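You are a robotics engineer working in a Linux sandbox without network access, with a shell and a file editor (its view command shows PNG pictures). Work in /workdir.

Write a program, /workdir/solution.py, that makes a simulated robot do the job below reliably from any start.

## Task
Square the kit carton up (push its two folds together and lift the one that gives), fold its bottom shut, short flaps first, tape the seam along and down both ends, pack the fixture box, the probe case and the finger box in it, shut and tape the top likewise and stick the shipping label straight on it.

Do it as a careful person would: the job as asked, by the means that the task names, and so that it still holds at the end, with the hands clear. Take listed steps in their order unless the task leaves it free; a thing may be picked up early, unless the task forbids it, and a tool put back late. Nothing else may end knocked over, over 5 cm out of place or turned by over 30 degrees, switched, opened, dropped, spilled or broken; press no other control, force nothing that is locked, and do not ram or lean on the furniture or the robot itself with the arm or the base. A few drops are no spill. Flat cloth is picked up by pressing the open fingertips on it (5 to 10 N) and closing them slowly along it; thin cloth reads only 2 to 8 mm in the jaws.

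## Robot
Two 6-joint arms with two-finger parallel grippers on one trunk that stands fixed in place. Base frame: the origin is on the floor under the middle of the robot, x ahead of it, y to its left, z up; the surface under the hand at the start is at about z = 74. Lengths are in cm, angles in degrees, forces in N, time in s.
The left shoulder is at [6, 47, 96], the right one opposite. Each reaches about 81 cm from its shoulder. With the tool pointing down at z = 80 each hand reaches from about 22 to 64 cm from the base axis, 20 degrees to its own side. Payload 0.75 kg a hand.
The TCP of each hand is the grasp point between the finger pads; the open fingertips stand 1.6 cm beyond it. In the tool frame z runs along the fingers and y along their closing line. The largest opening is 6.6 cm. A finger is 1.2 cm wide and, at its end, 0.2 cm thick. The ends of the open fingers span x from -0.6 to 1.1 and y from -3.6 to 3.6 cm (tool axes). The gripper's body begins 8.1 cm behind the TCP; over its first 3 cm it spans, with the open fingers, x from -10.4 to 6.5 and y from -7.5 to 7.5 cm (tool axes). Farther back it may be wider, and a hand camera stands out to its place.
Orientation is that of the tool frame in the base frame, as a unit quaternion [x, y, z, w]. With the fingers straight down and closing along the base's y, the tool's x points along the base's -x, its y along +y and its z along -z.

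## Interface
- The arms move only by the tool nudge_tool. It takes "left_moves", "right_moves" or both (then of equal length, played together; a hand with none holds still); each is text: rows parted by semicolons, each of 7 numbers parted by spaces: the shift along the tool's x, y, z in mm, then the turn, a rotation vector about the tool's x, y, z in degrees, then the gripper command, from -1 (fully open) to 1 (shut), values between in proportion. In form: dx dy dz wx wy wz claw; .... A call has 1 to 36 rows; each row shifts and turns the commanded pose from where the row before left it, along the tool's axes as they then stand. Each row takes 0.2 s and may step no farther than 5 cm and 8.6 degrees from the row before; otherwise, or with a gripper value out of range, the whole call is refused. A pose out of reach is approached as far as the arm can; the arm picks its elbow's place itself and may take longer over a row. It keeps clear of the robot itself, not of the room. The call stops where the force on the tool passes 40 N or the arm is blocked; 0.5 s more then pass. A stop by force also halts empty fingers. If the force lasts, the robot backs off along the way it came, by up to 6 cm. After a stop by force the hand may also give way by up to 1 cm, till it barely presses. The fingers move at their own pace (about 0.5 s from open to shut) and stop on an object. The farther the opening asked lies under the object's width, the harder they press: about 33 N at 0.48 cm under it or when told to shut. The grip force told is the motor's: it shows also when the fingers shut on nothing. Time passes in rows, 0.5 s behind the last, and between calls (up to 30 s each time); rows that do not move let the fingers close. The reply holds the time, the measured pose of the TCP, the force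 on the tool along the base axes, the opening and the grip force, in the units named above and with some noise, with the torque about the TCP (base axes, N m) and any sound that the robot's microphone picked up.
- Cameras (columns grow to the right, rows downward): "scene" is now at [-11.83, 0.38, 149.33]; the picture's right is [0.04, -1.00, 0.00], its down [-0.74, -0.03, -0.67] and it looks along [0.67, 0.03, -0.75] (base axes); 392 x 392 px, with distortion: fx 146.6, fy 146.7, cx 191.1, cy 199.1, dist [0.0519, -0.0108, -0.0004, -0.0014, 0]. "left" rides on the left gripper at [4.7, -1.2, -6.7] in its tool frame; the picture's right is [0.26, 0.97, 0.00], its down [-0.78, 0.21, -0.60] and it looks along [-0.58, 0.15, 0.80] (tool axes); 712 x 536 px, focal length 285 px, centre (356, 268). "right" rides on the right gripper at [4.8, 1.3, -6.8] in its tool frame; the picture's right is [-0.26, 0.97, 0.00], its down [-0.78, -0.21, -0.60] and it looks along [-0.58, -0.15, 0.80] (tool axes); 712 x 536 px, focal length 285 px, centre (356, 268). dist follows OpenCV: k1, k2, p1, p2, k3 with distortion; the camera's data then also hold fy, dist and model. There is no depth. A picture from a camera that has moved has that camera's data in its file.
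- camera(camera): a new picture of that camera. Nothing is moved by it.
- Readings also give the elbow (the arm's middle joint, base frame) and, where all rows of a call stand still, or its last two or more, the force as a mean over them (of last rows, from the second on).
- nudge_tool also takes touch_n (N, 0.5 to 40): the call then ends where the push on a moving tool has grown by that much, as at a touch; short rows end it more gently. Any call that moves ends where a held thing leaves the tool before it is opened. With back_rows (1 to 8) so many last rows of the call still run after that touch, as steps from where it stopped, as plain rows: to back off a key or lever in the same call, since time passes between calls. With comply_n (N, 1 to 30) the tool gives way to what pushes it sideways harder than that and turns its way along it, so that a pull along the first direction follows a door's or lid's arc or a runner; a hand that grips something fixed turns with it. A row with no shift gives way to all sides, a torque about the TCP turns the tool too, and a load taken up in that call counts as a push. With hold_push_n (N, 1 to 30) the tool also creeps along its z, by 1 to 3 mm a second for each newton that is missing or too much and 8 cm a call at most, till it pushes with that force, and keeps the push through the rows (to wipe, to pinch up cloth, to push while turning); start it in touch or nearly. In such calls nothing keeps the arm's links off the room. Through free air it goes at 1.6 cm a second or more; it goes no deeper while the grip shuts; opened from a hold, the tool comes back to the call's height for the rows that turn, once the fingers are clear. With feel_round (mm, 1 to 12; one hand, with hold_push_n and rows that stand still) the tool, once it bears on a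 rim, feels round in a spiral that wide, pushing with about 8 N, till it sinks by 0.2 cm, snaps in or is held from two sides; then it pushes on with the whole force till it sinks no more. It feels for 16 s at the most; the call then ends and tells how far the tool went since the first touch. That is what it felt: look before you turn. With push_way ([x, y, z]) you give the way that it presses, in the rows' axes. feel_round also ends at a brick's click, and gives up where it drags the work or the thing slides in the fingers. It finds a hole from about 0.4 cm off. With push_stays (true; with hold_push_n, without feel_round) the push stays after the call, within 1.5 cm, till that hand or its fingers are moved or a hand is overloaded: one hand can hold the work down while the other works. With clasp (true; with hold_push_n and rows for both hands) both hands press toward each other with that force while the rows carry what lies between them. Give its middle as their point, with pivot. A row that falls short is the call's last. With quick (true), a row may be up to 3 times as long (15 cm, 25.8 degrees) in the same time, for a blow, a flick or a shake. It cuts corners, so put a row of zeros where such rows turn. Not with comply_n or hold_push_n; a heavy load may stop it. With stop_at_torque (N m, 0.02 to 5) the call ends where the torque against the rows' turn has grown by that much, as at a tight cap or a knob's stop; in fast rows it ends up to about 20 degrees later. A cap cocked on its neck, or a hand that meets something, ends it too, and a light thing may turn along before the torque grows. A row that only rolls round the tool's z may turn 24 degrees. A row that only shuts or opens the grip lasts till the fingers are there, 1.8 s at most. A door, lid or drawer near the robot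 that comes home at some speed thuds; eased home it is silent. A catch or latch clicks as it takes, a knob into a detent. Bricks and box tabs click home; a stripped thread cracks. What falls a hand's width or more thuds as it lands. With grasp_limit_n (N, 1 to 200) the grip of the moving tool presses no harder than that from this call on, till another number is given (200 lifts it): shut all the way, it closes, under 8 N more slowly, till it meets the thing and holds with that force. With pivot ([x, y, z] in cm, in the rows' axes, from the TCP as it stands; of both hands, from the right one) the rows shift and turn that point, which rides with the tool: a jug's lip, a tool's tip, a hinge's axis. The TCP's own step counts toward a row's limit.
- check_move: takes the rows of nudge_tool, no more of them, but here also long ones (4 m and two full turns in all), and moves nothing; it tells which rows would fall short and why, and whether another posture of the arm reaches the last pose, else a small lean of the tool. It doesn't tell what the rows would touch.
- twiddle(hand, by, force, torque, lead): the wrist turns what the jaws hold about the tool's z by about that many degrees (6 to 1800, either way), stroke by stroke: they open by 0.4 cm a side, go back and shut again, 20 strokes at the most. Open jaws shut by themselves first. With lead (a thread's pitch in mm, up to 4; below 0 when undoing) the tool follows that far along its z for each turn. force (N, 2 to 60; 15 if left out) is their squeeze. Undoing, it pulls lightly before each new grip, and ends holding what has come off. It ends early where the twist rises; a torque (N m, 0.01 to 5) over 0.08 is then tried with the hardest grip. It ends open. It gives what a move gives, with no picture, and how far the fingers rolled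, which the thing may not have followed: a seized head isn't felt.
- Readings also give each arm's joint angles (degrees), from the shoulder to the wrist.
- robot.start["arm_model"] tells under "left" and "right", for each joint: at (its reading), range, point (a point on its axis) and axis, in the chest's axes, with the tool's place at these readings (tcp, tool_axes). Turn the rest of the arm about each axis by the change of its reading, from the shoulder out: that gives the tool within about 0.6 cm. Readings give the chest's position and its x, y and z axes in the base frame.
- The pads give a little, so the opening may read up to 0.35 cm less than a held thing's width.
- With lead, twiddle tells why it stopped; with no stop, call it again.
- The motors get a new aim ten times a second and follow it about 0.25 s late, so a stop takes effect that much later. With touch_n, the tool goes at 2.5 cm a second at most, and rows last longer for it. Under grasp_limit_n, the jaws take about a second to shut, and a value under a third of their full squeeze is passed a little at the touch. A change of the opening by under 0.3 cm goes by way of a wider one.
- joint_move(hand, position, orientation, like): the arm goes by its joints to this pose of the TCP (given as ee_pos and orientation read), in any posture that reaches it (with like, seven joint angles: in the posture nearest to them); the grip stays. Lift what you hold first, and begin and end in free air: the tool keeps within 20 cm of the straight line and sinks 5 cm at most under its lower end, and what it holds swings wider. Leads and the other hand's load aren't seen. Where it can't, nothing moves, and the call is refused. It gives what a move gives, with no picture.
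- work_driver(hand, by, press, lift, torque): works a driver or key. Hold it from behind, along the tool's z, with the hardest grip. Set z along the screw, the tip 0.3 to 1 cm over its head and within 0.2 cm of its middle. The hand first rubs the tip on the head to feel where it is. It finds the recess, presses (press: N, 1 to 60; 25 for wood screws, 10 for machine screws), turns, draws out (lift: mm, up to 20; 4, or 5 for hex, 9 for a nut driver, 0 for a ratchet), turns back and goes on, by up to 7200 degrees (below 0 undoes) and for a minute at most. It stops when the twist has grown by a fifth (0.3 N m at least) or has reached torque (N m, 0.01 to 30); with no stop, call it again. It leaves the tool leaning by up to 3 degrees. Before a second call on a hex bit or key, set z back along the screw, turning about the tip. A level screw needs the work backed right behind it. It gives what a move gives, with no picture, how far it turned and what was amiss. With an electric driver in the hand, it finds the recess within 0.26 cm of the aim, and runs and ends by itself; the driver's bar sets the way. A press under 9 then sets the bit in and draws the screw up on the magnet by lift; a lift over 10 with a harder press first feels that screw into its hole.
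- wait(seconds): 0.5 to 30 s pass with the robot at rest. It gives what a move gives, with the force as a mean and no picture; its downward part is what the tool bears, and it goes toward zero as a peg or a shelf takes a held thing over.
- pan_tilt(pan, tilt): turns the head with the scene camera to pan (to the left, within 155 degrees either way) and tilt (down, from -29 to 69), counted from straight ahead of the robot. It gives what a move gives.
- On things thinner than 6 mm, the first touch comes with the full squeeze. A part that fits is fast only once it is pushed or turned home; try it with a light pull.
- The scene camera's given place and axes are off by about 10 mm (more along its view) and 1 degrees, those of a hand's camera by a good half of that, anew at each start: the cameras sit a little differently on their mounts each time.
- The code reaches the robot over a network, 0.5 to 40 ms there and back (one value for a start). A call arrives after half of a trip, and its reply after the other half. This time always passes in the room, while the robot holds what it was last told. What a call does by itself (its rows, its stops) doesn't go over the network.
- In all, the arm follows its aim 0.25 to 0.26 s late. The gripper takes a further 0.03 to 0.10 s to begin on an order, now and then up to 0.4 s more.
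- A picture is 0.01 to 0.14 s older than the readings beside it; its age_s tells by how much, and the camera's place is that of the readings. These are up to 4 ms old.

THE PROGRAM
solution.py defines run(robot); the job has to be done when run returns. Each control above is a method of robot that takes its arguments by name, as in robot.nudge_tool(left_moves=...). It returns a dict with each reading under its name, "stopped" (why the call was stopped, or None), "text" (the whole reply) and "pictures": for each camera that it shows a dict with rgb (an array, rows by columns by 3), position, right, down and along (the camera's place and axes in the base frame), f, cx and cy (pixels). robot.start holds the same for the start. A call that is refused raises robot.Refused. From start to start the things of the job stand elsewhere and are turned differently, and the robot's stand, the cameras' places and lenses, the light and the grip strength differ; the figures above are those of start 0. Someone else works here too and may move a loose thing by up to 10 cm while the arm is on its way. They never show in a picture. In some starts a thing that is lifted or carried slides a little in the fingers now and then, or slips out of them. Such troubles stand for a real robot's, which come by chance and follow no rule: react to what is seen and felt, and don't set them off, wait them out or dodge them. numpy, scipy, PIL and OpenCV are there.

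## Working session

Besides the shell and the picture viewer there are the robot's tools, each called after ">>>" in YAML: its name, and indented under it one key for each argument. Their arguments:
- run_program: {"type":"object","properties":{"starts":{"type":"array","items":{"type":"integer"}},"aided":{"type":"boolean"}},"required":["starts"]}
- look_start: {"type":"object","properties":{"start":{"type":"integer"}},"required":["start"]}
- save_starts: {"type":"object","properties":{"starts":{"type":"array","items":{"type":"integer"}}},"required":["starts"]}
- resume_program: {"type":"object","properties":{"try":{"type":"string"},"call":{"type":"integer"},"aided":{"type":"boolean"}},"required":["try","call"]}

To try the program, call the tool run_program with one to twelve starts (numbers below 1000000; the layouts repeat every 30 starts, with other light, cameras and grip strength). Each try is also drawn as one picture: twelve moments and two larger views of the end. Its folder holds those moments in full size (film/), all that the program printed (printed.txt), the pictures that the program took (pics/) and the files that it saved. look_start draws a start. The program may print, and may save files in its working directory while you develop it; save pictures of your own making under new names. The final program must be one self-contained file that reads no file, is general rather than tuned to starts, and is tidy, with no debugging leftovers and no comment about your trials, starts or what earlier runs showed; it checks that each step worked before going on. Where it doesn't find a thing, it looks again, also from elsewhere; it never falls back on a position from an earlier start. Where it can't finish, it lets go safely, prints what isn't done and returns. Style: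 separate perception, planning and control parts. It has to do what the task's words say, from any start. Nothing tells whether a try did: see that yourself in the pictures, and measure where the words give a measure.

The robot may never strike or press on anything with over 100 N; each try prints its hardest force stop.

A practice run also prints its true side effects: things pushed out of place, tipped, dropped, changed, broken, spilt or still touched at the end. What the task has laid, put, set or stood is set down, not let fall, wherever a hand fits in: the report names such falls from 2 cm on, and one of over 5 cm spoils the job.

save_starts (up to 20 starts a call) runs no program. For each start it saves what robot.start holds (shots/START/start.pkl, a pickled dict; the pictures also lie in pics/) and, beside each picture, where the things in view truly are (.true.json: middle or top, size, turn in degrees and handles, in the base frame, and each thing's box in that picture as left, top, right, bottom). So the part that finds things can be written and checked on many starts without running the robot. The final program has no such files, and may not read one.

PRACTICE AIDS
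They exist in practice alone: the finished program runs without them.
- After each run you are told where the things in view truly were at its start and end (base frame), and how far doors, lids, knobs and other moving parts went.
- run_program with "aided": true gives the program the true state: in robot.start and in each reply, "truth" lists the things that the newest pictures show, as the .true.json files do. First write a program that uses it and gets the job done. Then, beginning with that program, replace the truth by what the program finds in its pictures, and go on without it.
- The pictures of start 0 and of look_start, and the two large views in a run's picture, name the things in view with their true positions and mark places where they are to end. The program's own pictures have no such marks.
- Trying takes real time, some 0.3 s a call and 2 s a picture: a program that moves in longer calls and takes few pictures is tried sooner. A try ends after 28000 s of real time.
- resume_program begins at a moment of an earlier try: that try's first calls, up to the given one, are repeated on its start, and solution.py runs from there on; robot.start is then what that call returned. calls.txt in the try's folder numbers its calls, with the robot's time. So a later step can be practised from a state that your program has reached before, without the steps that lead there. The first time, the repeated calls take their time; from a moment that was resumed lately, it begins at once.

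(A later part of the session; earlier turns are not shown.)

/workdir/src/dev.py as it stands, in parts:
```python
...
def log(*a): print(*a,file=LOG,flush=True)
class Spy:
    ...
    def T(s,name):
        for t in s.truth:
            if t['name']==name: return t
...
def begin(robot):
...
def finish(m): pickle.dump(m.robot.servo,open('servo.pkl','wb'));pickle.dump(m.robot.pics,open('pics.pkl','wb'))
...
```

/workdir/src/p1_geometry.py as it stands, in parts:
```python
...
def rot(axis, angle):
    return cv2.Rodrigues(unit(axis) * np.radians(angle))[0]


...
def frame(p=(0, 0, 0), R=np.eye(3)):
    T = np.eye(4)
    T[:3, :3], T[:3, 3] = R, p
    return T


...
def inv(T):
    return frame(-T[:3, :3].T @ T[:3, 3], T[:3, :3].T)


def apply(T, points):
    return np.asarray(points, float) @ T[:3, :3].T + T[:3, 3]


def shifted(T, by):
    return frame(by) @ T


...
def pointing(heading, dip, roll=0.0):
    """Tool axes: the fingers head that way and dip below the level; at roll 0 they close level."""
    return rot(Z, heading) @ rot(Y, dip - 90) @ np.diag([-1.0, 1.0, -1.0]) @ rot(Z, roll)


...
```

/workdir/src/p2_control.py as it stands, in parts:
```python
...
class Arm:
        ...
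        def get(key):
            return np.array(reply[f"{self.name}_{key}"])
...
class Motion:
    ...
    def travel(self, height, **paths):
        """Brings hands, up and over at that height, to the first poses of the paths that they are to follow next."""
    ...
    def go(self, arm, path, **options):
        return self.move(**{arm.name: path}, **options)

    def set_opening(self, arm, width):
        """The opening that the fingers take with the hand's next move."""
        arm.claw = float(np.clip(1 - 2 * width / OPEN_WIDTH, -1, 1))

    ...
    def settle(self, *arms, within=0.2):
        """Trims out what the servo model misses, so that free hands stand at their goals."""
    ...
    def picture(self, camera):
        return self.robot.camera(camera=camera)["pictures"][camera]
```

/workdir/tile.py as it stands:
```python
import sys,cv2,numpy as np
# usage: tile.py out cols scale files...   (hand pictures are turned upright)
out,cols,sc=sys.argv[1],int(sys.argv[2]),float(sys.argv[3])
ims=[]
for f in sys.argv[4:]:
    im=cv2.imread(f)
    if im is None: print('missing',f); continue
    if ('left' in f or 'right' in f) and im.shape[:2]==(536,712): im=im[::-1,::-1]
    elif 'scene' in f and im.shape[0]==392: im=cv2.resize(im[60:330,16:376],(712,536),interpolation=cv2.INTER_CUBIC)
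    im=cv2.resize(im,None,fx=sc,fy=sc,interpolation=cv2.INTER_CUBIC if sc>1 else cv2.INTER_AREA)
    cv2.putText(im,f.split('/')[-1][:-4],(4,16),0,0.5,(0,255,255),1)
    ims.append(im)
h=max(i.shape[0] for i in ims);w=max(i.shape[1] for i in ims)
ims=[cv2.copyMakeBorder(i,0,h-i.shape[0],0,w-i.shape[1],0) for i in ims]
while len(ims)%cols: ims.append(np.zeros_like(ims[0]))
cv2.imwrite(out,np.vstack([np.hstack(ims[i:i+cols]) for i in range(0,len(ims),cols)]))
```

```bash
cd /workdir; cat src/p3_camera.py src/p5_steps.py src/dev.py src/e16.py mk.sh res.sh see.sh
```

```text
# ======================================================================================
# Perception: cameras and outlines
# ======================================================================================


class View:
    """A picture together with the camera that took it."""

    def __init__(self, picture, arm=None):
        self.rgb = np.asarray(picture["rgb"])
        self.K = np.array([[picture["f"], 0, picture["cx"]], [0, picture.get("fy", picture["f"]), picture["cy"]],
                           [0, 0, 1]])
        self.lens = np.array(picture.get("dist", np.zeros(5)), float)
        axes = np.array([picture["right"], picture["down"], picture["along"]]).T
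        self.given = frame(picture["position"], Rotation.from_matrix(axes).as_matrix())
        self.arm, self.motors = arm, None if arm is None else arm.motors
        self.pose = self.given if arm is None else self.pose_with(arm.offset, arm.mount)

    def pose_with(self, offset, mount):
        return self.arm.correction(self.motors, offset) @ self.given @ mount

    def rays(self, pixels):
        """Unit directions, in the camera's axes."""
        flat = cv2.undistortPoints(np.asarray(pixels, float).reshape(-1, 1, 2), self.K, self.lens)[:, 0]
        rays = np.c_[flat, np.ones(len(flat))]
        return rays / np.linalg.norm(rays, axis=1, keepdims=True)

    def project(self, points):
        """Pixels of points; those behind or far beside the camera land outside the picture."""
        local = apply(inv(self.pose), np.reshape(points, (-1, 3)))
        ahead = local[:, 2] > 0.4 * np.linalg.norm(local[:, :2], axis=1)
        local[~ahead] = Z
        pixels = cv2.projectPoints(local, np.zeros(3), np.zeros(3), self.K, self.lens)[0][:, 0]
        return np.where(ahead[:, None], pixels, -1000.0)

    def on_level(self, pixels, height):
        """Where the pixels' rays meet a level plane."""
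        ways = self.rays(pixels) @ self.pose[:3, :3].T
        return self.pose[:3, 3] + ways * ((height - self.pose[2, 3]) / np.minimum(ways[:, 2], -1e-3))[:, None]

    def unrolled(self, plane, half_x, half_y, per_cm):
        """The picture as it lies on the xy plane of a pose; columns run along x and rows along y."""
        xs, ys = np.meshgrid(*[np.arange(-round(h * per_cm), round(h * per_cm) + 1) / per_cm for h in (half_x, half_y)])
        pixels = self.project(apply(plane, np.stack([xs, ys, 0 * xs], -1))).reshape(*xs.shape, 2)
        return cv2.remap(self.rgb, pixels.astype(np.float32), None, cv2.INTER_LINEAR)


# ======================================================================================
# Planning: the steps of the job. A carton's place is a frame on the table under its middle, y along the seam.
# ======================================================================================

TABLE = 74.0
HALF_LENGTH, HALF_WIDTH, CARD, FLAP = 12.0, 8.5, 0.35, 8.5
LONG_HINGE, SHORT_HINGE = 5.07, 4.7  # from the walls' middle
MIDDLE = frame([45, -6, TABLE])
TAPING_PLACE = frame([42, -5, TABLE], rot(Z, 18))
HEEL, TOE = np.array([0.6, 0, 1.6]), np.array([-0.6, 0, 1.6])  # the fingertips' edges on and off the camera's side


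def square_up(m, flat):
    """Squeezes the folds of the flat carton together, so that the right one rises, and carries it to the middle."""
    def hands(angle, force, place, dip=74, lift=0):
        low = np.array([0, HALF_LENGTH, CARD])
        high = low + rot(X, -lift) @ [0, -2 * HALF_LENGTH - 2 * HALF_WIDTH * cos(angle), 2 * HALF_WIDTH * sin(angle)]
        squeeze = force * place[:3, :3] @ unit(high - low)
        fold = low + [0, 1.2 * sin(dip) + angle / 90 * CARD, np.interp(angle, [20, 40], [-CARD, -0.1])]
        left = place @ tip_at(fold, pointing(-90, dip), HEEL)
        right = place @ tip_at(high + 0.3 * Z, pointing(90, np.interp(angle, [20, 90], [78, 92])), [-0.75, 0, 1.1])
        return (left, squeeze * [1, 1, 0] - np.interp(angle, [0, 20, 40], [4, 3, 0]) * Z), (right, -squeeze)
    along = flat[:3, 1]
    (left, _), (right, _) = hands(2, 0, flat)
    for arm in m.arms.values():
        m.set_opening(arm, OPEN_WIDTH)
    m.travel(TABLE + 20, left=shifted(left, 0.8 * along + 2 * Z), right=shifted(right, 2 * Z - along))
    m.move((shifted(left, 0.6 * along), -3 * Z), shifted(right, -0.6 * along), step=0.5)
    m.move(*hands(2, 10, flat), step=0.3)
    for angle, force in ((2, 22), (6, 22), (12, 20), (20, 16), (30, 12), (45, 7)):
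        m.move(*hands(angle, force, flat), step=0.3 if angle < 25 else 0.8, turn=3)
    stages = [hands(45, 4, flat, 74, 2), hands(50, 4, MIDDLE, 40, 2)] + [hands(a, 3, MIDDLE, 38, 1) for a in (65, 80, 90)]
    m.move(*map(list, zip(*stages)), step=0.8, turn=3)


def lock_square(m):
    """Holds the squared carton down and starts a short flap, whose edges then keep the walls from springing back."""
    left, right = m.left, m.right
    roof = 2 * (HALF_WIDTH + CARD)
    m.go(right, [(about(apply(right.goal, [-0.75, 0, 1.1]), X, -20) @ right.goal, right.push)], step=0.5, turn=3)
    m.go(right, (right.goal, Y - 10 * Z), rest=1)
    press = MIDDLE @ tip_at([0, 7.5, roof - 0.2], pointing(-90, 50), HEEL)
    m.go(left, [shifted(left.goal, [0, 2, 3]), shifted(left.goal, [0, 4, 20]), shifted(press, 2 * Z)], step=2)
    m.go(left, (press, -14 * Z), step=0.5, rest=1)
    m.go(right, shifted(right.goal, [0, -2, 4]), step=1)

    def finger(angle, gap=0.0):
        turn = rot(Z, -angle)
        point = [-SHORT_HINGE, -HALF_LENGTH, HALF_WIDTH] + turn @ [-5.5, -0.6 - gap, 0]
        return MIDDLE @ tip_at(point, pointing(70, 25)), turn @ (3 * Y * (gap == 0))
    fold = [finger(0, 2)] + [finger(angle) for angle in range(0, 81, 10)]
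    m.set_opening(right, 0)
    m.travel(TABLE + 22, right=[finger(0, 4)] + fold)
    m.go(right, fold, step=0.8)
    m.go(right, [finger(40, 1), finger(10, 5)], step=1.5)
    m.go(left, shifted(left.goal, 3 * Z), step=1)


def quarter_turn(m, place, below, beyond, target):
    """Clasps the carton by its ends and tips it away from the robot. It reaches so far below and beyond its middle."""
    def hands(share, gap=0.0, lift=0.0):
        angle = 90 * share
        middle = shifted(between(place, target, share), (below * cos(angle) + beyond * sin(angle) + lift) * Z)
        body = middle @ frame(R=rot(Y, angle))
        return [(body @ tip_at([-1.2, side * (HALF_LENGTH + CARD + gap), 1.2], rot(Y, -45) @ pointing(-90 * side, 33), TOE),
                 -side * middle[:3, 1] * (8 if gap == 0 else 0)) for side in (1, -1)]
    stages = [hands(0, 3), hands(0, 0.5), hands(0), hands(0)] + [hands(k / 10, lift=1.5) for k in range(11)]
    stages += [hands(1, lift=0.1), hands(1, 0.3), hands(1, 3)]
    left, right = map(list, zip(*stages))
    for arm in m.arms.values():
        m.set_opening(arm, OPEN_WIDTH)
    m.travel(TABLE + below + 12, left=left, right=right)
    m.move(left[1:4], right[1:4], step=0.6)
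    m.move(left[4:-3], right[4:-3], step=1.5, turn=4)
    m.move(left[-3:], right[-3:], step=0.5)


def play(m, *stages, **options):
    """Moves both hands through stages, each a pair of waypoints."""
    return m.move(*map(list, zip(*stages)), **options)


def fold_short_flaps(m, place, hinge, skew):
    """Bends both short flaps right in, so that they spring back no farther than level, and carries the carton on.

    The walls wedge the bent flaps; a squeeze toward the two sharp corners (skew) frees them.
    """
    def outside(lean, depth, gap=0.0, force=0.0, down=0.0, skew=0.0, at=place):
        return [(at @ tip_at([side * skew, side * (HALF_LENGTH + CARD + gap), hinge - depth],
                             rot(X, -side * lean) @ pointing(0, 90), [0, side * OPEN_WIDTH / 2, 1.6]),
                 at[:3, :3] @ [-side * force * skew / HALF_LENGTH, -side * force, -down]) for side in (1, -1)]

    def inside(lean, force):
        return [(place @ tip_at([0, side * (HALF_LENGTH - CARD), hinge],
                                rot(X, -side * lean) @ pointing(0, 90), [0, -side * OPEN_WIDTH / 2, -3.4]),
                 side * force * place[:3, 1]) for side in (1, -1)]
    bend = [outside(45, 1.5, 6.5), outside(45, 1.5, 2, 6), outside(45, 1.5, 0, 10), outside(30, 1.8, 0, 5, 3),
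            outside(30, 5.8, 0.3, 0, 5), inside(22, 7), inside(14, 10)]
    for arm in m.arms.values():
        m.set_opening(arm, OPEN_WIDTH)
    left, right = map(list, zip(*bend))
    m.travel(TABLE + hinge + 3, left=left, right=right)
    play(m, *bend[1:], step=0.8, turn=3)
    show(m, 'bent')
    play(m, inside(22, 0), outside(30, 5.8, 1.2), outside(30, 1, 1.2), outside(35, 1.3, 1.2, skew=skew), step=1.5)
    play(m, *[outside(35, 1.3, 0, force, 1, skew) for force in (3, 6, 10)], step=0.4, rest=2)
    show(m, 'freed')
    play(m, outside(30, 1.5, 0, 5, skew=skew), outside(30, 1.3, 0, 5, skew=skew, at=TAPING_PLACE), step=0.8, turn=3)
    play(m, outside(30, 1.5, 0.5, skew=skew, at=TAPING_PLACE), outside(35, 1.5, 2, skew=skew, at=TAPING_PLACE),
         outside(35, -3, 6, at=TAPING_PLACE), step=1, turn=3)


def fold_long_flaps(m, place, hinge):
    """The right hand folds the near long flap; the left backs the carton, folds the far one and then holds both."""
    def on_flap(side, angle, radius, y, gap, moment):
        turn = rot(Y, -side * angle)
        force = (gap == 0) * np.interp(angle, [0, 12, 90], [0.2, 0.8, 1]) * moment / radius
        return [side * HALF_WIDTH, y, hinge] + turn @ [side * (CARD + gap), 0, radius], place[:3, :3] @ turn @ X * -side * force

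    def near(angle, gap=0.0, moment=45):
        point, force = on_flap(-1, angle, 6.3, -0.5, gap, moment)
        return place @ tip_at(point, pointing(0, 50), TOE if angle < 50 else HEEL), force

    def far(angle, gap=0.0, moment=50, radius=5.4, y=9, dip=50):
        point, force = on_flap(1, angle, radius, y, gap, moment)
        return place @ tip_at(point, pointing(-90, dip), HEEL + [0, OPEN_WIDTH / 2, 0]), force

    def backing(angle, gap=0.0):
        return far(angle, gap, 45, 6.3, 1.5, 46)
    m.travel(TABLE + hinge + 15, left=[backing(0, 2), backing(14), far(0, 1), far(45), far(90)],
             right=[near(0, 2), near(45), near(90)])
    play(m, *[(backing(b), near(a)) for a, b in ((0, 0), (12, 8), (25, 14), (35, 14), (45, 12), (55, 8), (70, 3))],
         (backing(0, 1), near(80)), (backing(0, 2), near(90)), step=0.7)
    show(m, 'near')
    m.move(far(0, 1), near(90, moment=80), step=1.5)
    m.go(m.left, [far(angle) for angle in range(0, 91, 10)] + [far(90, moment=85)], step=0.7, rest=1)
    show(m, 'far')
    m.go(m.right, [shifted(m.right.goal, 3 * Z), shifted(m.right.goal, place[:3, :3] @ [-2, -6, 8])], step=1.5)


import pickle,base64,sys
np.set_printoptions(precision=2, suppress=True, linewidth=200)
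LOG=open('log.txt','w')
def log(*a): print(*a,file=LOG,flush=True)
class Spy:
    """wraps the robot: counts calls, keeps truth"""
    def __init__(s,robot,n=0): s.robot=robot;s.start=robot.start;s.n=n;s.truth=robot.start.get('truth',[]);s.Refused=robot.Refused;s.pics=[];s.servo=[];s.m=None;s.verbose=True
    def __getattr__(s,name):
        def f(**a):
            r=getattr(s.robot,name)(**a);s.n+=1;s.truth=r.get('truth',s.truth)
            if name=='camera':
                s.pics.append(dict(n=s.n,cam=a['camera'],pic=r['pictures'][a['camera']],truth=s.truth,pose={h:x.pose for h,x in s.m.arms.items()},reading={h:x.reading for h,x in s.m.arms.items()},motors={h:x.motors for h,x in s.m.arms.items()}))
            if name=='nudge_tool' and not r['stopped']: s.servo+=[(h,x.sent,r[h+'_ee_pos'],r[h+'_orientation'],r[h+'_joint angles'],r[h+'_force'],r[h+'_torque'],x.push,x.load.copy()) for h,x in s.m.arms.items() if h+'_moves' in a]
            for l in r['text'].split('\n'):
                k=l.split(':')[0]
                if not (k.startswith(('left_','right_','chest','head','truth','taken','stops so')) or k=='t' or 'joints allow' in k): log('   #%d !'%s.n,l[:200])
            return r
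        return f
    def T(s,name):
        for t in s.truth:
            if t['name']==name: return t
    def angles(s):
        o=[]
        for t in sorted(s.truth,key=lambda t:t['name']):
            if 'now' in t and (abs(t['now'])>.5) and t['name'][11:] not in ('back wall','right wall'): o.append('%s=%.1f'%(''.join(w[0] for w in t['name'].split()[2:] if w!='flap'),t['now']))
        for n in ('kit carton','red tape gun'):
            c=s.T(n)
            if c and (n!='red tape gun' or s.verbose=='gun'): o.append('%s%s y%.0f t%.0f'%(n[4],c['centre'],c['yaw'],c['tilt']))
        return ' '.join(o)
def show(m,tag='',hands=HANDS):
    o='#%d %s'%(m.robot.n,tag)
    for h in hands:
        a=m.arms[h];P=a.pose
        o+=' %s p%s e%s %.0fd F%s w%.1f'%(h[0],P[:3,3].round(1),(P[:3,3]-a.goal[:3,3]).round(1),distance(P,a.goal)[1],a.force.round().astype(int),a.width)
    log(' '.join(o.split()),'|',m.robot.angles())
def pics(m,*cams):
    for c in cams: m.picture(c)
def checkpoint(m,name,**extra):
    pickle.dump(dict(n=m.robot.n,arms={h:a.__dict__ for h,a in m.arms.items()},extra=extra),open('ck_%s.pkl'%name,'wb'));log('CHECKPOINT',name,m.robot.n)
def begin(robot):
    spy=Spy(robot);ARM_START=dict(robot.start,arm_model=ARM_MODEL)
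    if STATE:
        st=pickle.loads(base64.b64decode(STATE));spy.n=st['n'];m=Motion.__new__(Motion);m.robot=spy;m.arms={};m.reply=robot.start
        for h in HANDS: m.arms[h]=Arm(h,ARM_START);m.arms[h].__dict__.update(st['arms'][h]);m.arms[h].read(robot.start)
        m.left,m.right=m.arms['left'],m.arms['right'];m.extra=st['extra']
    else:
        m=Motion(spy)
        for h,a in m.arms.items(): a.offset=np.array(DQ0[h]);a.mount=twist(CAM0[h]);m.jump(a,a.angles)
    spy.m=m
    return m
def finish(m): pickle.dump(m.robot.servo,open('servo.pkl','wb'));pickle.dump(m.robot.pics,open('pics.pkl','wb'))
DQ0=dict(right=[-1.67,0.03,-0.07,3.68,1.2,0.72],left=[0,0.89,-1.31,-0.74,2.22,-0.14])
CAM0=dict(right=[0.08,0.02,-0.12,0.2,0.53,0.62],left=[-0.39,0.36,-1.55,-0.11,0.26,0.12])
def look(m,arm,target,heading,dip,dist,ray=(0,-.35,1),roll=0):
    TC=frame([4.75,-1.25*arm.side,-6.75],Rotation.from_matrix(np.array([[.26*arm.side,.97,0],[-.78,.21*arm.side,-.6],[-.58,.15*arm.side,.8]]).T).as_matrix())
    R=pointing(heading,dip,roll);d=R@TC[:3,:3]@unit(ray)
    return frame(np.asarray(target)-d*dist-R@TC[:3,3],R)
def qs(m): log('     q',m.left.angles.round(),m.right.angles.round())
ARM_MODEL={'left': {'at': [35.4, 6.08, 0.0, 98.85, 0.0, 76.32, 35.24], 'range': [[-175.0, 175.0], [-104.0, 70.0], [0.0, 0.0], [2.0, 178.0], [-175.0, 175.0], [-105.0, 126.0], [-175.0, 175.0]], 'point': [[6.0, 47.0, -4.8], [6.0, 47.0, 0.0], [6.0, 47.0, 0.0], [13.42, 41.73, 29.2], [29.17, 30.53, 24.05], [37.05, 24.94, 21.47], [36.86, 25.07, 11.0]], 'axis': [[0.0, 0.0, -1.0], [0.5793, 0.8151, 0.0], [0.0, 0.0, 0.0], [0.5793, 0.8151, 0.0], [-0.7876, 0.5597, 0.2577], [0.5793, 0.8151, -0.0001], [0.0178, -0.0126, 0.9998]], 'slides': [False, False, False, False, False, False, False], 'tcp': [36.7, 25.19, 1.5], 'tool_axes':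 [[-0.9999, 0.0019, 0.0171], [0.0021, 0.9999, 0.0125], [-0.017, 0.0126, -0.9998]]}, 'right': {'at': [53.34, 23.82, 0.0, 73.41, 0.01, 84.13, 53.1], 'range': [[-175.0, 175.0], [-104.0, 70.0], [0.0, 0.0], [2.0, 178.0], [-175.0, 175.0], [-105.0, 126.0], [-175.0, 175.0]], 'point': [[6.0, -47.0, -4.81], [6.0, -47.0, 0.0], [6.0, -47.0, 0.0], [16.49, -32.91, 25.04], [28.33, -16.99, 22.52], [34.25, -9.03, 21.26], [34.1, -9.23, 10.79]], 'axis': [[0.0, 0.0, 1.0], [-0.8022, 0.597, 0.0], [0.0, 0.0, 0.0], [-0.8022, 0.597, 0.0], [0.5923, 0.7959, -0.1259], [-0.8022, 0.597, 0.0002], [-0.0144, -0.019, -0.9997]], 'slides': [False, False, False, False, False, False, False], 'tcp': [33.97, -9.41, 1.29], 'tool_axes': [[-0.9999, -0.0034, 0.0137], [-0.0036, 0.9998, -0.019], [-0.0136, -0.019, -0.9997]]}}

def hand_points(width=6.6):
    P=[]
    for s in (-1,1):
        for z,x0,x1,t in ((1.6,-.6,.6,.2),(-1,-1.5,1.4,.9),(-3.5,-2.4,2.1,1.6),(-6,-3.3,2.8,2.3),(-8,-3,3,2.3)):
            P+=[[x,s*(width/2+y),z] for x in (x0,x1) for y in (0,t)]
    box=lambda xs,ys,zs:[[x,y,z] for x in xs for y in ys for z in zs]
    P+=box((-3,3),(-7.5,-3.7,0,3.7,7.5),(-11,-8))+box((-10.4,-6),(-2.2,2.2),(-13.5,-9))+box((4,6.5),(-1.5,1.5),(-9.5,-7))+box((-3,3),(-3,3),(-14,-17,-20,-23))
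    return np.array(P,float)
def arm_points(a,q,width=6.6):
    T,p,_=a.chain(q);L=np.array([p[i]+(p[j]-p[i])*s for i,j in ((1,2),(2,4)) for s in np.linspace(0,1,11)])
    return np.r_[apply(T,hand_points(width)),L],np.r_[np.zeros(len(hand_points())),np.full(len(L),3.5)]
def audit(m,trace):
    """trace: list of (qL,wL,qR,wR) per row"""
    o=[];tr=trace
    for k,a in enumerate((m.left,m.right)):
        Q=np.array([t[2*k] for t in tr])
        if abs(Q-Q[0]).max()<1e-6: continue
        mg=[a.margin(q) for q in Q];i=int(np.argmin(mg));st=abs(np.diff(Q,axis=0)).max()
        if mg[i]<12 or st>16: o.append('%s margin %.0f at %s step %.0f'%(a.name,mg[i],Q[i].round(),st))
        z=min((arm_points(a,t[2*k],t[2*k+1])[0][20*2:,2]).min() for t in tr)
        if z<75: o.append('%s body z %.1f'%(a.name,z))
    dm=99
    for t in tr:
        (P,r),(Q,s)=arm_points(m.left,t[0],t[1]),arm_points(m.right,t[2],t[3]);dm=min(dm,(np.linalg.norm(P[:,None]-Q,axis=2)-r[:,None]-s).min())
    if dm<4: o.append('arms %.1f apart'%dm)
    if o: log('   AUDIT #%d'%(m.robot.n+1),'; '.join(o))
_row=Arm.row
def _rowspy(a,goal,push):
    if not hasattr(a,'tr') or not a.tr: a.tr=[a.goal_angles]
    r=_row(a,goal,push);a.tr.append(a.goal_angles);return r
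Arm.row=_rowspy
_call=Motion.call
def _callspy(m,control,**k):
    if control=='nudge_tool':
        T=[getattr(a,'tr',None) or [a.goal_angles] for a in (m.left,m.right)];w=[(1-a.claw)*3.3 for a in (m.left,m.right)]
        audit(m,[(T[0][min(i,len(T[0])-1)],w[0],T[1][min(i,len(T[1])-1)],w[1]) for i in range(max(map(len,T)))])
        m.left.tr=m.right.tr=None
    return _call(m,control,**k)
Motion.call=_callspy
def gun_axes(tau,t=Y):
    x=-cos(tau)*t-sin(tau)*Z;y=-sin(tau)*t+cos(tau)*Z
    return np.array([x,y,np.cross(x,y)]).T
ROLLER=np.array([13.9,-5.1,0])

def true_place(m,dry=None):
    """frame on the table under the carton's middle, y along the seam"""
    if type(m.robot.robot).__name__=="Fake": return dry if dry is not None else TAPING_PLACE
    T=lambda n:m.robot.T('kit carton'+n)
    m.picture('scene')
    f,b,l,r=T(''),T(' back wall'),T(' left wall'),T(' right wall')
    c=(np.array(f['centre'])+b['centre'])/2 if f and b else (np.array(l['centre'])+r['centre'])/2
    ax=[np.array(t['axis']) for t in m.robot.truth if t['name'].startswith(('kit carton front','kit carton back')) and 'flap' in t['name']][0]
    ax=ax*np.sign(ax[1])
    return frame([c[0],c[1],74],rot(Z,heading_of(ax)-90))
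def run(robot):
    m=begin(robot);L,R=m.left,m.right
    m.move(shifted(L.goal,[0,5,0]),shifted(R.goal,[0,-5,0]))
    fold_short_flaps(m,true_place(m,MIDDLE),FLAP+LONG_HINGE+SHORT_HINGE,-2.5);show(m,'short')
    fold_long_flaps(m,true_place(m),FLAP+2*LONG_HINGE);show(m,'long');checkpoint(m,'o')
    m.robot.verbose='gun'
    P=true_place(m);H=FLAP+2*LONG_HINGE+CARD
    t=m.robot.T('red tape gun') or dict(centre=[51.6,-42.4,76.9],yaw=26);G=frame(t['centre'],rot(Z,t['yaw']))
    grip=frame([-4.6,-1.65,-.5],pointing(0,90))
    def hand(y,z,tau): return P@tip_at([0,y,z],gun_axes(tau),ROLLER)@grip
    T=G@grip;m.set_opening(R,4)
    m.travel(102,right=[shifted(T,6*Z),T]);
    m.go(R,T,step=1);m.grip(R,0);qs(m)
    R.load=np.r_[3.3,apply(inv(grip),[2,0,0])];R.contact=apply(inv(grip),ROLLER)
    m.go(R,shifted(T,4*Z),step=.5,rest=1);show(m,'lifted',['right'])
    m.go(R,R.raised(T,104),step=1.5,turn=3)
    q=min(R.postures(hand(-21,H+2,80)),key=lambda q:q[3])
    path=R.swing_to(q)
    for p in path[::5]:
        g=p@inv(grip);log('   ',apply(g,[[15,-5,0],[-15,-2,0],[3,6,0]]).round().tolist())
    m.go(R,path,step=2,turn=5);show(m,'up',['right']);qs(m)
    m.go(R,hand(-15.5,H-4.7,80),step=1.5);m.settle(R);show(m,'ready');qs(m)
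    pics(m,'right','left','scene')
    checkpoint(m,'t',grip=grip,P=P,G=G)
    finish(m)
#!/bin/bash
# mk.sh exp.py [checkpoint.pkl]
cd /workdir
if [ -n "$2" ]; then ST="STATE='$(base64 -w0 $2)'"; else ST="STATE=None"; fi
(cat src/p[0-9]*.py src/dev.py; echo "$ST"; cat $1) > solution.py
python3 -m py_compile solution.py
#!/bin/bash
# see log only
cd /workdir; R=$(./last.sh); echo $R; cat $R/log.txt | cut -c1-${1:-200} | uniq; tail -n 5 $R/printed.txt
#!/bin/bash
# see.sh cols scale [grep pattern]
cd /workdir; R=$(./last.sh); echo $R; cat $R/log.txt | cut -c1-230 | grep -v "pic (" | uniq; tail -n 5 $R/printed.txt; python3 tile.py v/a.png ${1:-4} ${2:-0.7} $(ls $R/pics/*.png | grep -v /000 | grep "${3:-png}")
```

```bash
cd /workdir; ls runs/038_start0 runs/038_start0/pics runs/037_start0/pics; cat runs/037_start0/log.txt | cut -c1-220; cat src/e15.py; tail -20 runs/038_start0/log.txt | cut -c1-220; python3 - <<'E'
import json
for t in json.load(open('shots/0/pics/000_scene.true.json')).get('things',[]) if isinstance(json.load(open('shots/0/pics/000_scene.true.json')),dict) else json.load(open('shots/0/pics/000_scene.true.json')):
    print({k:v for k,v in t.items() if k!='box'})
E
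```

```text
runs/037_start0/pics:
104_right.json
104_right.png
105_scene.json
105_scene.png
119_right.json
119_right.png
120_left.json
120_left.png
121_scene.json
121_scene.png
127_left.json
127_left.png
129_right.json
129_right.png
130_left.json
130_left.png
131_scene.json
131_scene.png

runs/038_start0:
calls.txt
ck_o.pkl
ck_t.pkl
film
film.png
log.txt
pics
pics.pkl
printed.txt
servo.pkl
solution.py

runs/038_start0/pics:
055_right.json
055_right.png
057_scene.json
057_scene.png
076_scene.json
076_scene.png
088_scene.json
088_scene.png
102_right.json
102_right.png
103_left.json
103_left.png
104_scene.json
104_scene.png
     q [53. 21. 91.  4. 31. -6.] [ -2.  28. 114.  16.  26. -41.]
#89 lifted r p[ 48.5 -45.8 81. ] e[ 0.1 -0.1 0.1] 0d F[ 0 1 -10] w2.2 | bb=90.4 bt=-3.0 fb=90.5 ft=3.2 lb=101.1 lw=87.7 rb=97.8 c[36.9, -10.7, 87.6] y-56 t90 t[51.7, -42.3, 80.8] y26 t0
#92 up r p[ 59. -27.8 110.9] e[ 0.1 -0.2 0.1] 1d F[ 1 -1 -2] w2.2 | bb=90.5 bt=-3.3 fb=90.5 ft=3.5 lb=101.1 lw=87.7 rb=97.8 c[36.8, -10.7, 87.6] y-56 t90 t[60.1, -28.7, 106.6] y115 t91
     q [53. 21. 91.  4. 31. -6.] [ 12.   7. 101.  95.  22.  85.]
#94 ready l p[39.2 1.9 94.5] e[ 0.4 0.6 -0.1] 1d F[ 2 1 21] w6.6 r p[ 55.9 -23.1 106.3] e[ 0. -0.1 0. ] 0d F[ 0 1 -3] w2.2 | bb=90.5 fb=90.5 ft=3.5 lb=101.1 lw=87.7 rb=97.8 c[36.8, -10.7, 87.6] y-56 t90 t[56.8, -24.0, 10
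CHECKPOINT t 97
   #98 ! heard: rip
#98 wall l p[39.2 1.9 94.5] e[ 0.4 0.6 -0.1] 1d F[ 2 4 22] w6.6 r p[ 54.6 -20.9 106.3] e[-0.2 0.5 -0. ] 2d F[10 -1 -5] w2.2 | bb=90.5 fb=90.5 ft=3.5 lb=101.1 lw=87.7 rb=97.8 c[36.8, -10.8, 87.6] y-56 t90 t[55.6, -22.0, 1
   AUDIT #99 right margin 12 at [ 24.   3. 105. 107.  12.  75.] step 3
   #99 ! heard: rip, rip
#99 wall top l p[39.1 2. 94.5] e[ 0.4 0.6 -0.1] 1d F[ 1 2 21] w6.6 r p[ 54.4 -20.5 110.7] e[-0.3 0.9 -0.2] 3d F[ 4 -4 -7] w2.2 | bb=90.5 fb=90.5 ft=3.6 lb=101.1 lw=87.7 rb=97.8 c[36.8, -10.8, 87.6] y-56 t90 t[55.6, -21.7
   AUDIT #100 right margin 10 at [ 25.   2. 104.  99.  10.  84.] step 3
   #100 ! heard: rip
#100 edge l p[39.1 1.9 94.5] e[ 0.4 0.6 -0.1] 1d F[ 2 0 21] w6.6 r p[ 54.6 -20.9 110.8] e[ 0.5 -0.5 -1.2] 2d F[ 3 -1 -4] w2.2 | bb=90.5 fb=90.5 ft=3.6 lb=101.1 lw=87.7 rb=97.8 c[36.8, -10.8, 87.6] y-56 t90 t[55.5, -22.1,
   AUDIT #101 right margin -81 at [ 37.   1. 105. 256.   3. -77.] step 47
   #101 ! right hand out of reach, approached as far as the arm can: row 11 (row 11: the arm can't take that pose from this posture; short by 0.6 cm and 1.0 degrees)
   #101 ! heard: rip
#101 -8 l p[39.1 1.9 94.5] e[ 0.3 0.6 -0.1] 1d F[ 1 2 22] w6.6 r p[ 52.5 -18.2 109.8] e[0. 0. 0.] 0d F[11 0 -6] w2.3 | bb=90.5 fb=90.5 ft=3.6 lb=101.1 lw=87.7 rb=97.8 c[36.8, -10.8, 87.6] y-56 t90 t[53.6, -20.2, 105.6] y
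   AUDIT #103 right margin 0 at [ 32.   3. 106. 110.  -0.  68.] step 9
   #103 ! heard: rip, snap
#103 -2 l p[39.1 1.9 94.5] e[ 0.3 0.6 -0.1] 1d F[ 1 1 20] w6.6 r p[ 44.1 -7.6 113.3] e[-2.4 1.7 0.7] 3d F[-4 -6 -3] w2.2 | bb=90.5 fb=90.5 ft=3.6 lb=101.1 lw=87.7 rb=97.8 c[36.8, -10.8, 87.6] y-56 t90 t[45.4, -9.0, 109.0
CHECKPOINT u 106
def run(robot):
    m=begin(robot);L,R=m.left,m.right;m.robot.verbose='gun'
    P=true_place(m);H=FLAP+2*LONG_HINGE+CARD
    t=m.robot.T('red tape gun') or dict(centre=[51.6,-42.4,76.9],yaw=26);G=frame(t['centre'],rot(Z,t['yaw']))
    grip=frame([-4.3,-1.65,0],pointing(0,75))
    def hand(y,z,tau): return P@tip_at([0,y,z],gun_axes(tau),ROLLER)@grip
    T=G@grip;m.set_opening(R,4)
    m.travel(102,right=[shifted(T,6*Z),T]);
    m.go(R,T,step=1);m.grip(R,0);qs(m)
    R.load=np.r_[3.3,apply(inv(grip),[2,0,0])]
    m.go(R,shifted(T,4*Z),step=.5,rest=1);show(m,'lifted',['right'])
    m.go(R,shifted(T,22*Z),step=1.5,turn=3)
    q=R.posture_for([hand(-21,H,95),hand(-13.5,H-4.5,95),hand(0,H+1.2,80),hand(13.5,H-4.5,50)])
    m.go(R,R.swing_to(q),step=2,turn=4);show(m,'up',['right']);qs(m)
    m.go(R,hand(-15.5,H-4.5,95),step=1.5);m.settle(R);show(m,'ready')
    pics(m,'right','left','scene')
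    checkpoint(m,'t',grip=grip,P=P,G=G)
    def at(y,z,tau,n,f): return hand(y,z,tau),P[:3,:3]@np.array([0,*n])*f
    m.go(R,at(-13.55,H-4.5,95,(1,0),6),step=.4,rest=4);show(m,'wall')
    m.go(R,at(-13.55,H,95,(1,0),6),step=.4);show(m,'wall top')
    m.go(R,[at(-12.35-1.2*cos(a),H+1.2*sin(a),95,(cos(a),-sin(a)),6) for a in (30,60,90)],step=.4);show(m,'edge')
    m.go(R,at(-8,H+1.2,88,(0,-1),7),step=.5);show(m,'-8');pics(m,'left')
    m.go(R,at(-2,H+1.2,85,(0,-1),7),step=.5);show(m,'-2')
    pics(m,'right','left','scene');checkpoint(m,'u',grip=grip,P=P,G=G)
    finish(m)
   AUDIT #65 arms 3.6 apart
   AUDIT #66 arms 3.5 apart
#66 far l p[39.8 4.9 94.5] e[ 0.2 0.6 -0.1] 1d F[ 1 4 29] w6.6 r p[39.9 -5.9 94.5] e[-0.6 0.2 -0.1] 1d F[-2 2 19] w6.6 | bb=90.3 fb=90.3 lb=92.1 lw=87.7 rb=92.2 c[35.2, -6.8, 87.6] y-69 t90
#67 long l p[39.8 4.9 94.5] e[ 0.1 0.6 -0.1] 1d F[ 1 5 28] w6.6 r p[ 40.5 -12.4 102.6] e[-0. -0. -0.] 1d F[4 7 0] w6.6 | bb=90.3 bt=-0.9 fb=90.3 lb=92.1 lw=87.7 rb=92.2 c[35.2, -6.8, 87.6] y-69 t90
CHECKPOINT o 67
     q [ 45.  18.  97.  31.  32. -48.] [  1.  33. 103.   0.  44. -25.]
#74 lifted r p[ 48.2 -46. 80.4] e[ 0.1 -0.1 0. ] 0d F[ 0 0 -8] w2.2 | bb=90.3 bt=-1.1 fb=90.3 lb=92.1 lw=87.7 rb=92.2 c[35.1, -6.8, 87.6] y-69 t90 t[51.9, -42.3, 79.8] y26 t12
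    [[67.0, -41.0, 104.0], [39.0, -52.0, 104.0], [52.0, -36.0, 104.0]]
    [[68.0, -42.0, 104.0], [41.0, -56.0, 106.0], [52.0, -40.0, 101.0]]
    [[68.0, -41.0, 105.0], [44.0, -59.0, 110.0], [53.0, -44.0, 101.0]]
    [[68.0, -38.0, 106.0], [48.0, -59.0, 115.0], [54.0, -46.0, 102.0]]
    [[66.0, -33.0, 106.0], [52.0, -56.0, 121.0], [55.0, -45.0, 104.0]]
    [[63.0, -29.0, 104.0], [54.0, -48.0, 125.0], [56.0, -43.0, 106.0]]
    [[59.0, -25.0, 101.0], [55.0, -39.0, 127.0], [57.0, -40.0, 108.0]]
    [[54.0, -23.0, 97.0], [53.0, -29.0, 126.0], [56.0, -35.0, 108.0]]
#77 up r p[ 51.5 -23.7 113.7] e[-0. -0.1 -0.1] 1d F[ 8 5 -6] w2.2 | bb=90.3 bt=-1.2 fb=90.3 ft=0.6 lb=92.1 lw=87.7 rb=92.2 c[35.1, -6.8, 87.6] y-69 t90 t[55.2, -24.9, 109.6] y8 t125
     q [ 46.  18.  97.  31.  32. -47.] [  31.   -3.  118. -158.   27.  -31.]
#78 ready l p[39.7 4.9 94.5] e[ 0.1 0.6 -0.1] 0d F[ 0 5 26] w6.6 r p[ 49.5 -18.6 107.2] e[-0. -0.2 0.1] 1d F[1 0 0] w2.2 | bb=90.3 fb=90.3 ft=0.7 lb=92.1 lw=87.7 rb=92.2 c[35.1, -6.8, 87.6] y-69 t90 t[53.1, -19.8, 103.2]
     q [ 46.  18.  97.  31.  32. -47.] [  40.    5.  122. -150.   41.  -34.]
CHECKPOINT t 81
{'name': 'kit carton', 'centre': [48.0, 3.5, 74.2], 'size': [24.0, 10.1, 0.4], 'yaw': -90.0, 'tilt': 0, 'foot_top_z': [74.0, 74.3]}
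{'name': 'fixture box', 'centre': [37.5, 27.2, 76.2], 'size': [9.5, 5.5, 4.5], 'yaw': -162.0, 'tilt': 0, 'foot_top_z': [74.0, 78.5]}
{'name': 'kit carton inside', 'top': [43.5, 3.5, 82.8], 'size': [22.8, 15.8], 'yaw': -90.0}
{'name': 'probe case', 'centre': [48.6, 27.9, 75.4], 'size': [10.5, 4.2, 2.8], 'yaw': -80.0, 'tilt': 0, 'foot_top_z': [74.0, 76.8]}
{'name': 'finger box', 'centre': [35.8, -29.9, 75.7], 'size': [8.0, 5.0, 3.4], 'yaw': -81.0, 'tilt': 0, 'foot_top_z': [74.0, 77.4]}
{'name': 'shipping label', 'centre': [60.7, 31.7, 81.5], 'size': [7.6, 11.4, 0.0], 'yaw': -107.0, 'tilt': 0, 'foot_top_z': [81.4, 81.6]}
{'name': 'kit carton back bottom flap', 'centre': [38.6, -13.5, 75.2], 'handles': [[35.1, -17.4, 75.2]], 'moves': 'turns', 'axis': [0.0, -1.0, 0.0], 'pivot': [42.9, -13.5, 75.2], 'now': 0.0, 'shut_open': [90.0, 0.0]}
{'name': 'kit carton back wall', 'centre': [48.0, -13.5, 75.2], 'moves': 'turns', 'axis': [-1.0, 0.0, 0.0], 'pivot': [48.0, -25.5, 75.0], 'now': 178.0, 'shut_open': [90.0, 0.0]}
{'name': 'kit carton front bottom flap', 'centre': [38.6, 3.5, 74.2], 'handles': [[35.1, 7.4, 74.2]], 'moves': 'turns', 'axis': [0.0, 1.0, 0.0], 'pivot': [42.9, 3.5, 74.2], 'now': 0.0, 'shut_open': [90.0, 0.0]}
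{'name': 'kit carton left bottom flap', 'centre': [39.0, 7.0, 74.9], 'handles': [[35.5, 4.3, 75.0]], 'moves': 'turns', 'axis': [0.0, -1.0, 0.03], 'pivot': [43.3, 7.0, 74.9], 'now': 0.0, 'shut_open': [90.0, 0.0]}
{'name': 'kit carton left wall', 'centre': [48.0, 7.0, 74.9], 'moves': 'turns', 'axis': [-1.0, 0.0, 0.0], 'pivot': [48.0, -1.5, 75.0], 'now': 2.0, 'shut_open': [90.0, 0.0]}
{'name': 'kit carton back top flap', 'centre': [57.4, -13.5, 75.2], 'handles': [[60.9, -13.5, 75.2]], 'moves': 'turns', 'axis': [0.0, 1.0, 0.0], 'pivot': [53.1, -13.5, 75.2], 'now': 0.0, 'shut_open': [90.0, 0.0]}
{'name': 'label feeder', 'centre': [63.2, 30.9, 77.7], 'size': [12.0, 11.8, 7.5], 'yaw': -107.0, 'tilt': 0, 'foot_top_z': [74.0, 81.5]}
{'name': 'kit carton left top flap', 'centre': [57.0, 7.0, 74.9], 'handles': [[60.5, 7.0, 74.9]], 'moves': 'turns', 'axis': [0.0, 1.0, -0.03], 'pivot': [52.7, 7.0, 74.9], 'now': 0.0, 'shut_open': [90.0, 0.0]}
{'name': 'kit carton front top flap', 'centre': [57.4, 3.5, 74.2], 'handles': [[60.9, 3.5, 74.2]], 'moves': 'turns', 'axis': [0.0, -1.0, 0.0], 'pivot': [53.1, 3.5, 74.2], 'now': 0.0, 'shut_open': [90.0, 0.0]}
{'name': 'red tape gun', 'centre': [51.6, -42.4, 76.9], 'size': [30.7, 12.5, 5.8], 'yaw': 26.0, 'tilt': 0, 'foot_top_z': [74.0, 79.8], 'handles': [[43.9, -48.0, 76.9]]}
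```

View /workdir/start0/pics/000_scene.png

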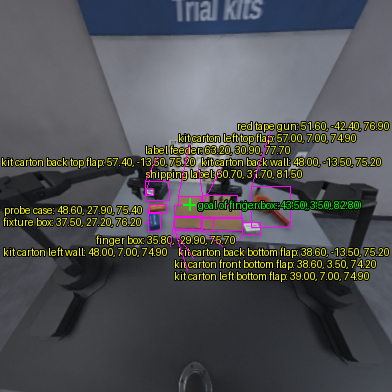

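```bash
cd /workdir; ls v | head -50; python3 tile.py v/a.png 2 1.0 runs/037_start0/pics/104_right.png runs/038_start0/pics/102_right.png runs/037_start0/pics/120_left.png runs/037_start0/pics/130_left.png; cat runs/037_start0/calls.txt | head -5; cat lib.py
```

```text
a.png
all.png
b.png
s0_hands.png
s0_scene.png
s1_hands.png
s1_scene.png
1 0.8 s joint_move
2 1.5 s joint_move
3 2.2 s nudge_tool
4 6.2 s nudge_tool
5 8.6 s nudge_tool
import glob,pickle
for f in sorted(glob.glob('/workdir/src/p[0-9]*.py')): exec(compile(open(f).read(),f,'exec'),globals())
np.set_printoptions(precision=2,suppress=True,linewidth=200)
DQ0=dict(right=[-1.67,0.03,-0.07,3.68,1.2,0.72],left=[0,0.89,-1.31,-0.74,2.22,-0.14])
CAM0=dict(right=[0.08,0.02,-0.12,0.2,0.53,0.62],left=[-0.39,0.36,-1.55,-0.11,0.26,0.12])
def start(n=0): return pickle.load(open('/workdir/shots/%d/start.pkl'%n,'rb'))
def last(): 
    import os;return max(glob.glob('/workdir/runs/*/'),key=os.path.getmtime).rstrip('/')
def views(run):
    st=start(0);A={h:Arm(h,st) for h in HANDS};o=[]
    for h,a in A.items(): a.offset=np.array(DQ0[h]);a.mount=twist(CAM0[h])
    for p in pickle.load(open(run+'/pics.pkl','rb')):
        a=A.get(p['cam'])
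        if a: a.motors=p['motors'][p['cam']]
        v=View(p['pic'],a);v.info=p;o.append(v)
    return o
def grid(im,hx,hy,k):
    im=im[::-1].copy()
    for x in range(-int(hx),int(hx)+1):
        c=int(round((x+hx)*k));im[::4,c]=(0,255,255) if x%5==0 else (0,110,110)
        if x%5==0: cv2.putText(im,str(x),(c+2,12),0,.45,(255,255,0),1)
    for y in range(-int(hy),int(hy)+1):
        r=int(round((hy-y)*k));im[r,::4]=(0,255,255) if y%5==0 else (0,110,110)
        if y%5==0: cv2.putText(im,str(y),(2,r-2),0,.45,(255,255,0),1)
    return im
def save(im,name='a'): cv2.imwrite('/workdir/v/%s.png'%name,np.ascontiguousarray(im[...,::-1]))
def gamma(im,g=.7): return (255*(im/255.)**g).astype(np.uint8)
```

View /workdir/v/a.png

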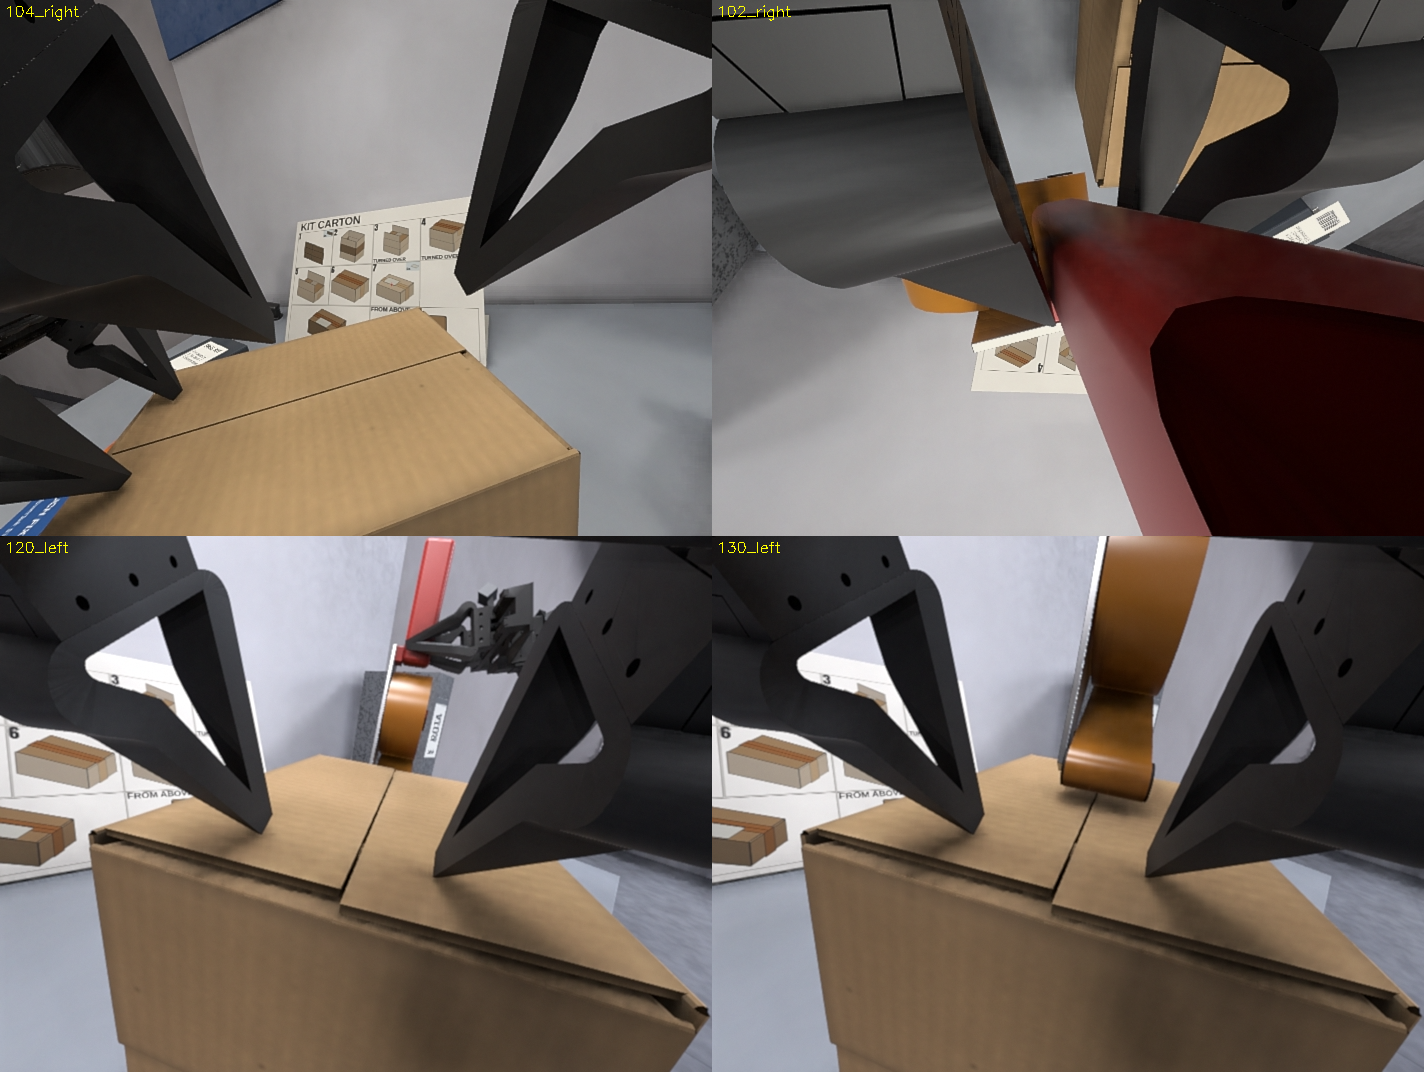

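```bash
cd /workdir; cat /tmp/g2.py; cat dry.py; cat > src/e17.py <<'E'
def run(robot):
    m=begin(robot);L,R=m.left,m.right;m.robot.verbose='gun'
    def gun():
        m.picture('scene');t=m.robot.T('red tape gun') or dict(centre=[51.6,-42.4,76.9],yaw=26,tilt=0);return frame([*t['centre'][:2],76.9],rot(Z,t['yaw'])),t['tilt']
    first=True
    for x,z,dip in ((-4.3,0,75),(-4.3,0,90),(-4.3,.6,90),(-4.3,-.9,90),(-3.9,0,60),(-4.3,-.8,65)):
        grip=frame([x,-1.65,z],pointing(0,dip));T=gun()[0]@grip;m.set_opening(R,3.6)
        if first: m.travel(98,right=[shifted(T,6*Z),T]);first=False
        m.go(R,shifted(T,4*Z),step=1.5);m.go(R,T,step=1);m.settle(R);m.grip(R,0,grasp_limit_n=200)
        R.load=np.r_[3.3,apply(inv(grip),[2,0,0])]
        m.go(R,shifted(T,2*Z),step=.5,rest=1)
        o=[]
        for lim in (200,28,24,20,17,14,11):
            m.grip(R,0,grasp_limit_n=lim);t=gun()[1];o.append((lim,m.reply['right_grasp_force'],t))
            if t>3: break
        log(x,z,dip,'w',R.width,o)
        m.go(R,T,step=.5);R.load=np.zeros(4);m.grip(R,3.6,grasp_limit_n=200);m.go(R,shifted(T,4*Z),step=1.5)
    finish(m)
E
./mk.sh src/e17.py
```

```text
exec(open('/tmp/g.py').read().split('for dip in')[0])
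for dip in (85,90,97):
    grip=frame([-4.6,-1.65,0],pointing(0,dip))
    print('dip',dip,'pick',[max(R.postures(G@grip),key=R.margin)[3:].round() for G in guns[:5]])
    for yaw,c in ((10,(42,-9)),(18,(42,-8)),(25,(42,-7))):
      for H in (93,84.85):
        P=frame([*c,0],rot(Z,yaw))
        way=[(-16,H-4.5,80),(-13.5,H-4.5,80),(-13.5,H,80),(-11,H+1.2,95),(-5,H+1.2,105),(2,H+1.2,105),(8,H+1.2,80),(12.4,H+1.2,55),(13.5,H-4.5,48),(14,H-4.5,65)]
        path=[P@tip_at([0,y,z],gun_axes(t),ROLLER)@grip for y,z,t in way]
        for q in R.postures(path[0]):
          Q=[q]
          for A,B in zip(path,path[1:]):
            for s in (.25,.5,.75,1): Q.append(R.inverse(between(A,B,s),Q[-1]))
          Q=np.array(Q);print('   yaw',yaw,'H %d'%H,'mg %3.0f'%min(map(R.margin,Q)),'start',Q[0].round().astype(int),'min',Q.min(0)[2:].round().astype(int),'max',Q.max(0)[2:].round().astype(int))
# dry run of solution.py with an ideal robot (start given), prints log
import sys,os,pickle,json,glob,numpy as np
n=int(sys.argv[1]) if len(sys.argv)>1 else 0
os.makedirs('/tmp/dry',exist_ok=True);os.chdir('/tmp/dry')
g={};exec(compile(open('/workdir/solution.py').read(),'solution.py','exec'),g)
st=pickle.load(open('/workdir/shots/%d/start.pkl'%n,'rb'));D={}
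for f in glob.glob('/workdir/shots/%d/pics/*.true.json'%n):
    d=json.load(open(f));D.update({t['name']:t for t in (d if isinstance(d,list) else d['things'])})
st['truth']=list(D.values())
M=[]
class Fake:
    Refused=RuntimeError;start=st
    def __getattr__(s,name):
        def f(**k):
            r=dict(st,text='',stopped=None)
            m=sys._getframe(1).f_locals['s'].m
            if m and name!='joint_move':
                for h,a in m.arms.items():
                    q=a.goal_angles-a.offset;T=a.forward(q)
                    r[h+'_ee_pos']=T[:3,3];r[h+'_orientation']=g['Rotation'].from_matrix(T[:3,:3]).as_quat();r[h+'_joint angles']=np.insert(q,2,0);r[h+'_gripper_width']=(1-a.claw)*3.3
            return r
        return f
g['run'](Fake());print(''.join(l.split('|')[0].rstrip()[:170]+'\n' for l in open('log.txt') if l.startswith(('   AUDIT','     q')) or len(sys.argv)>2))
```

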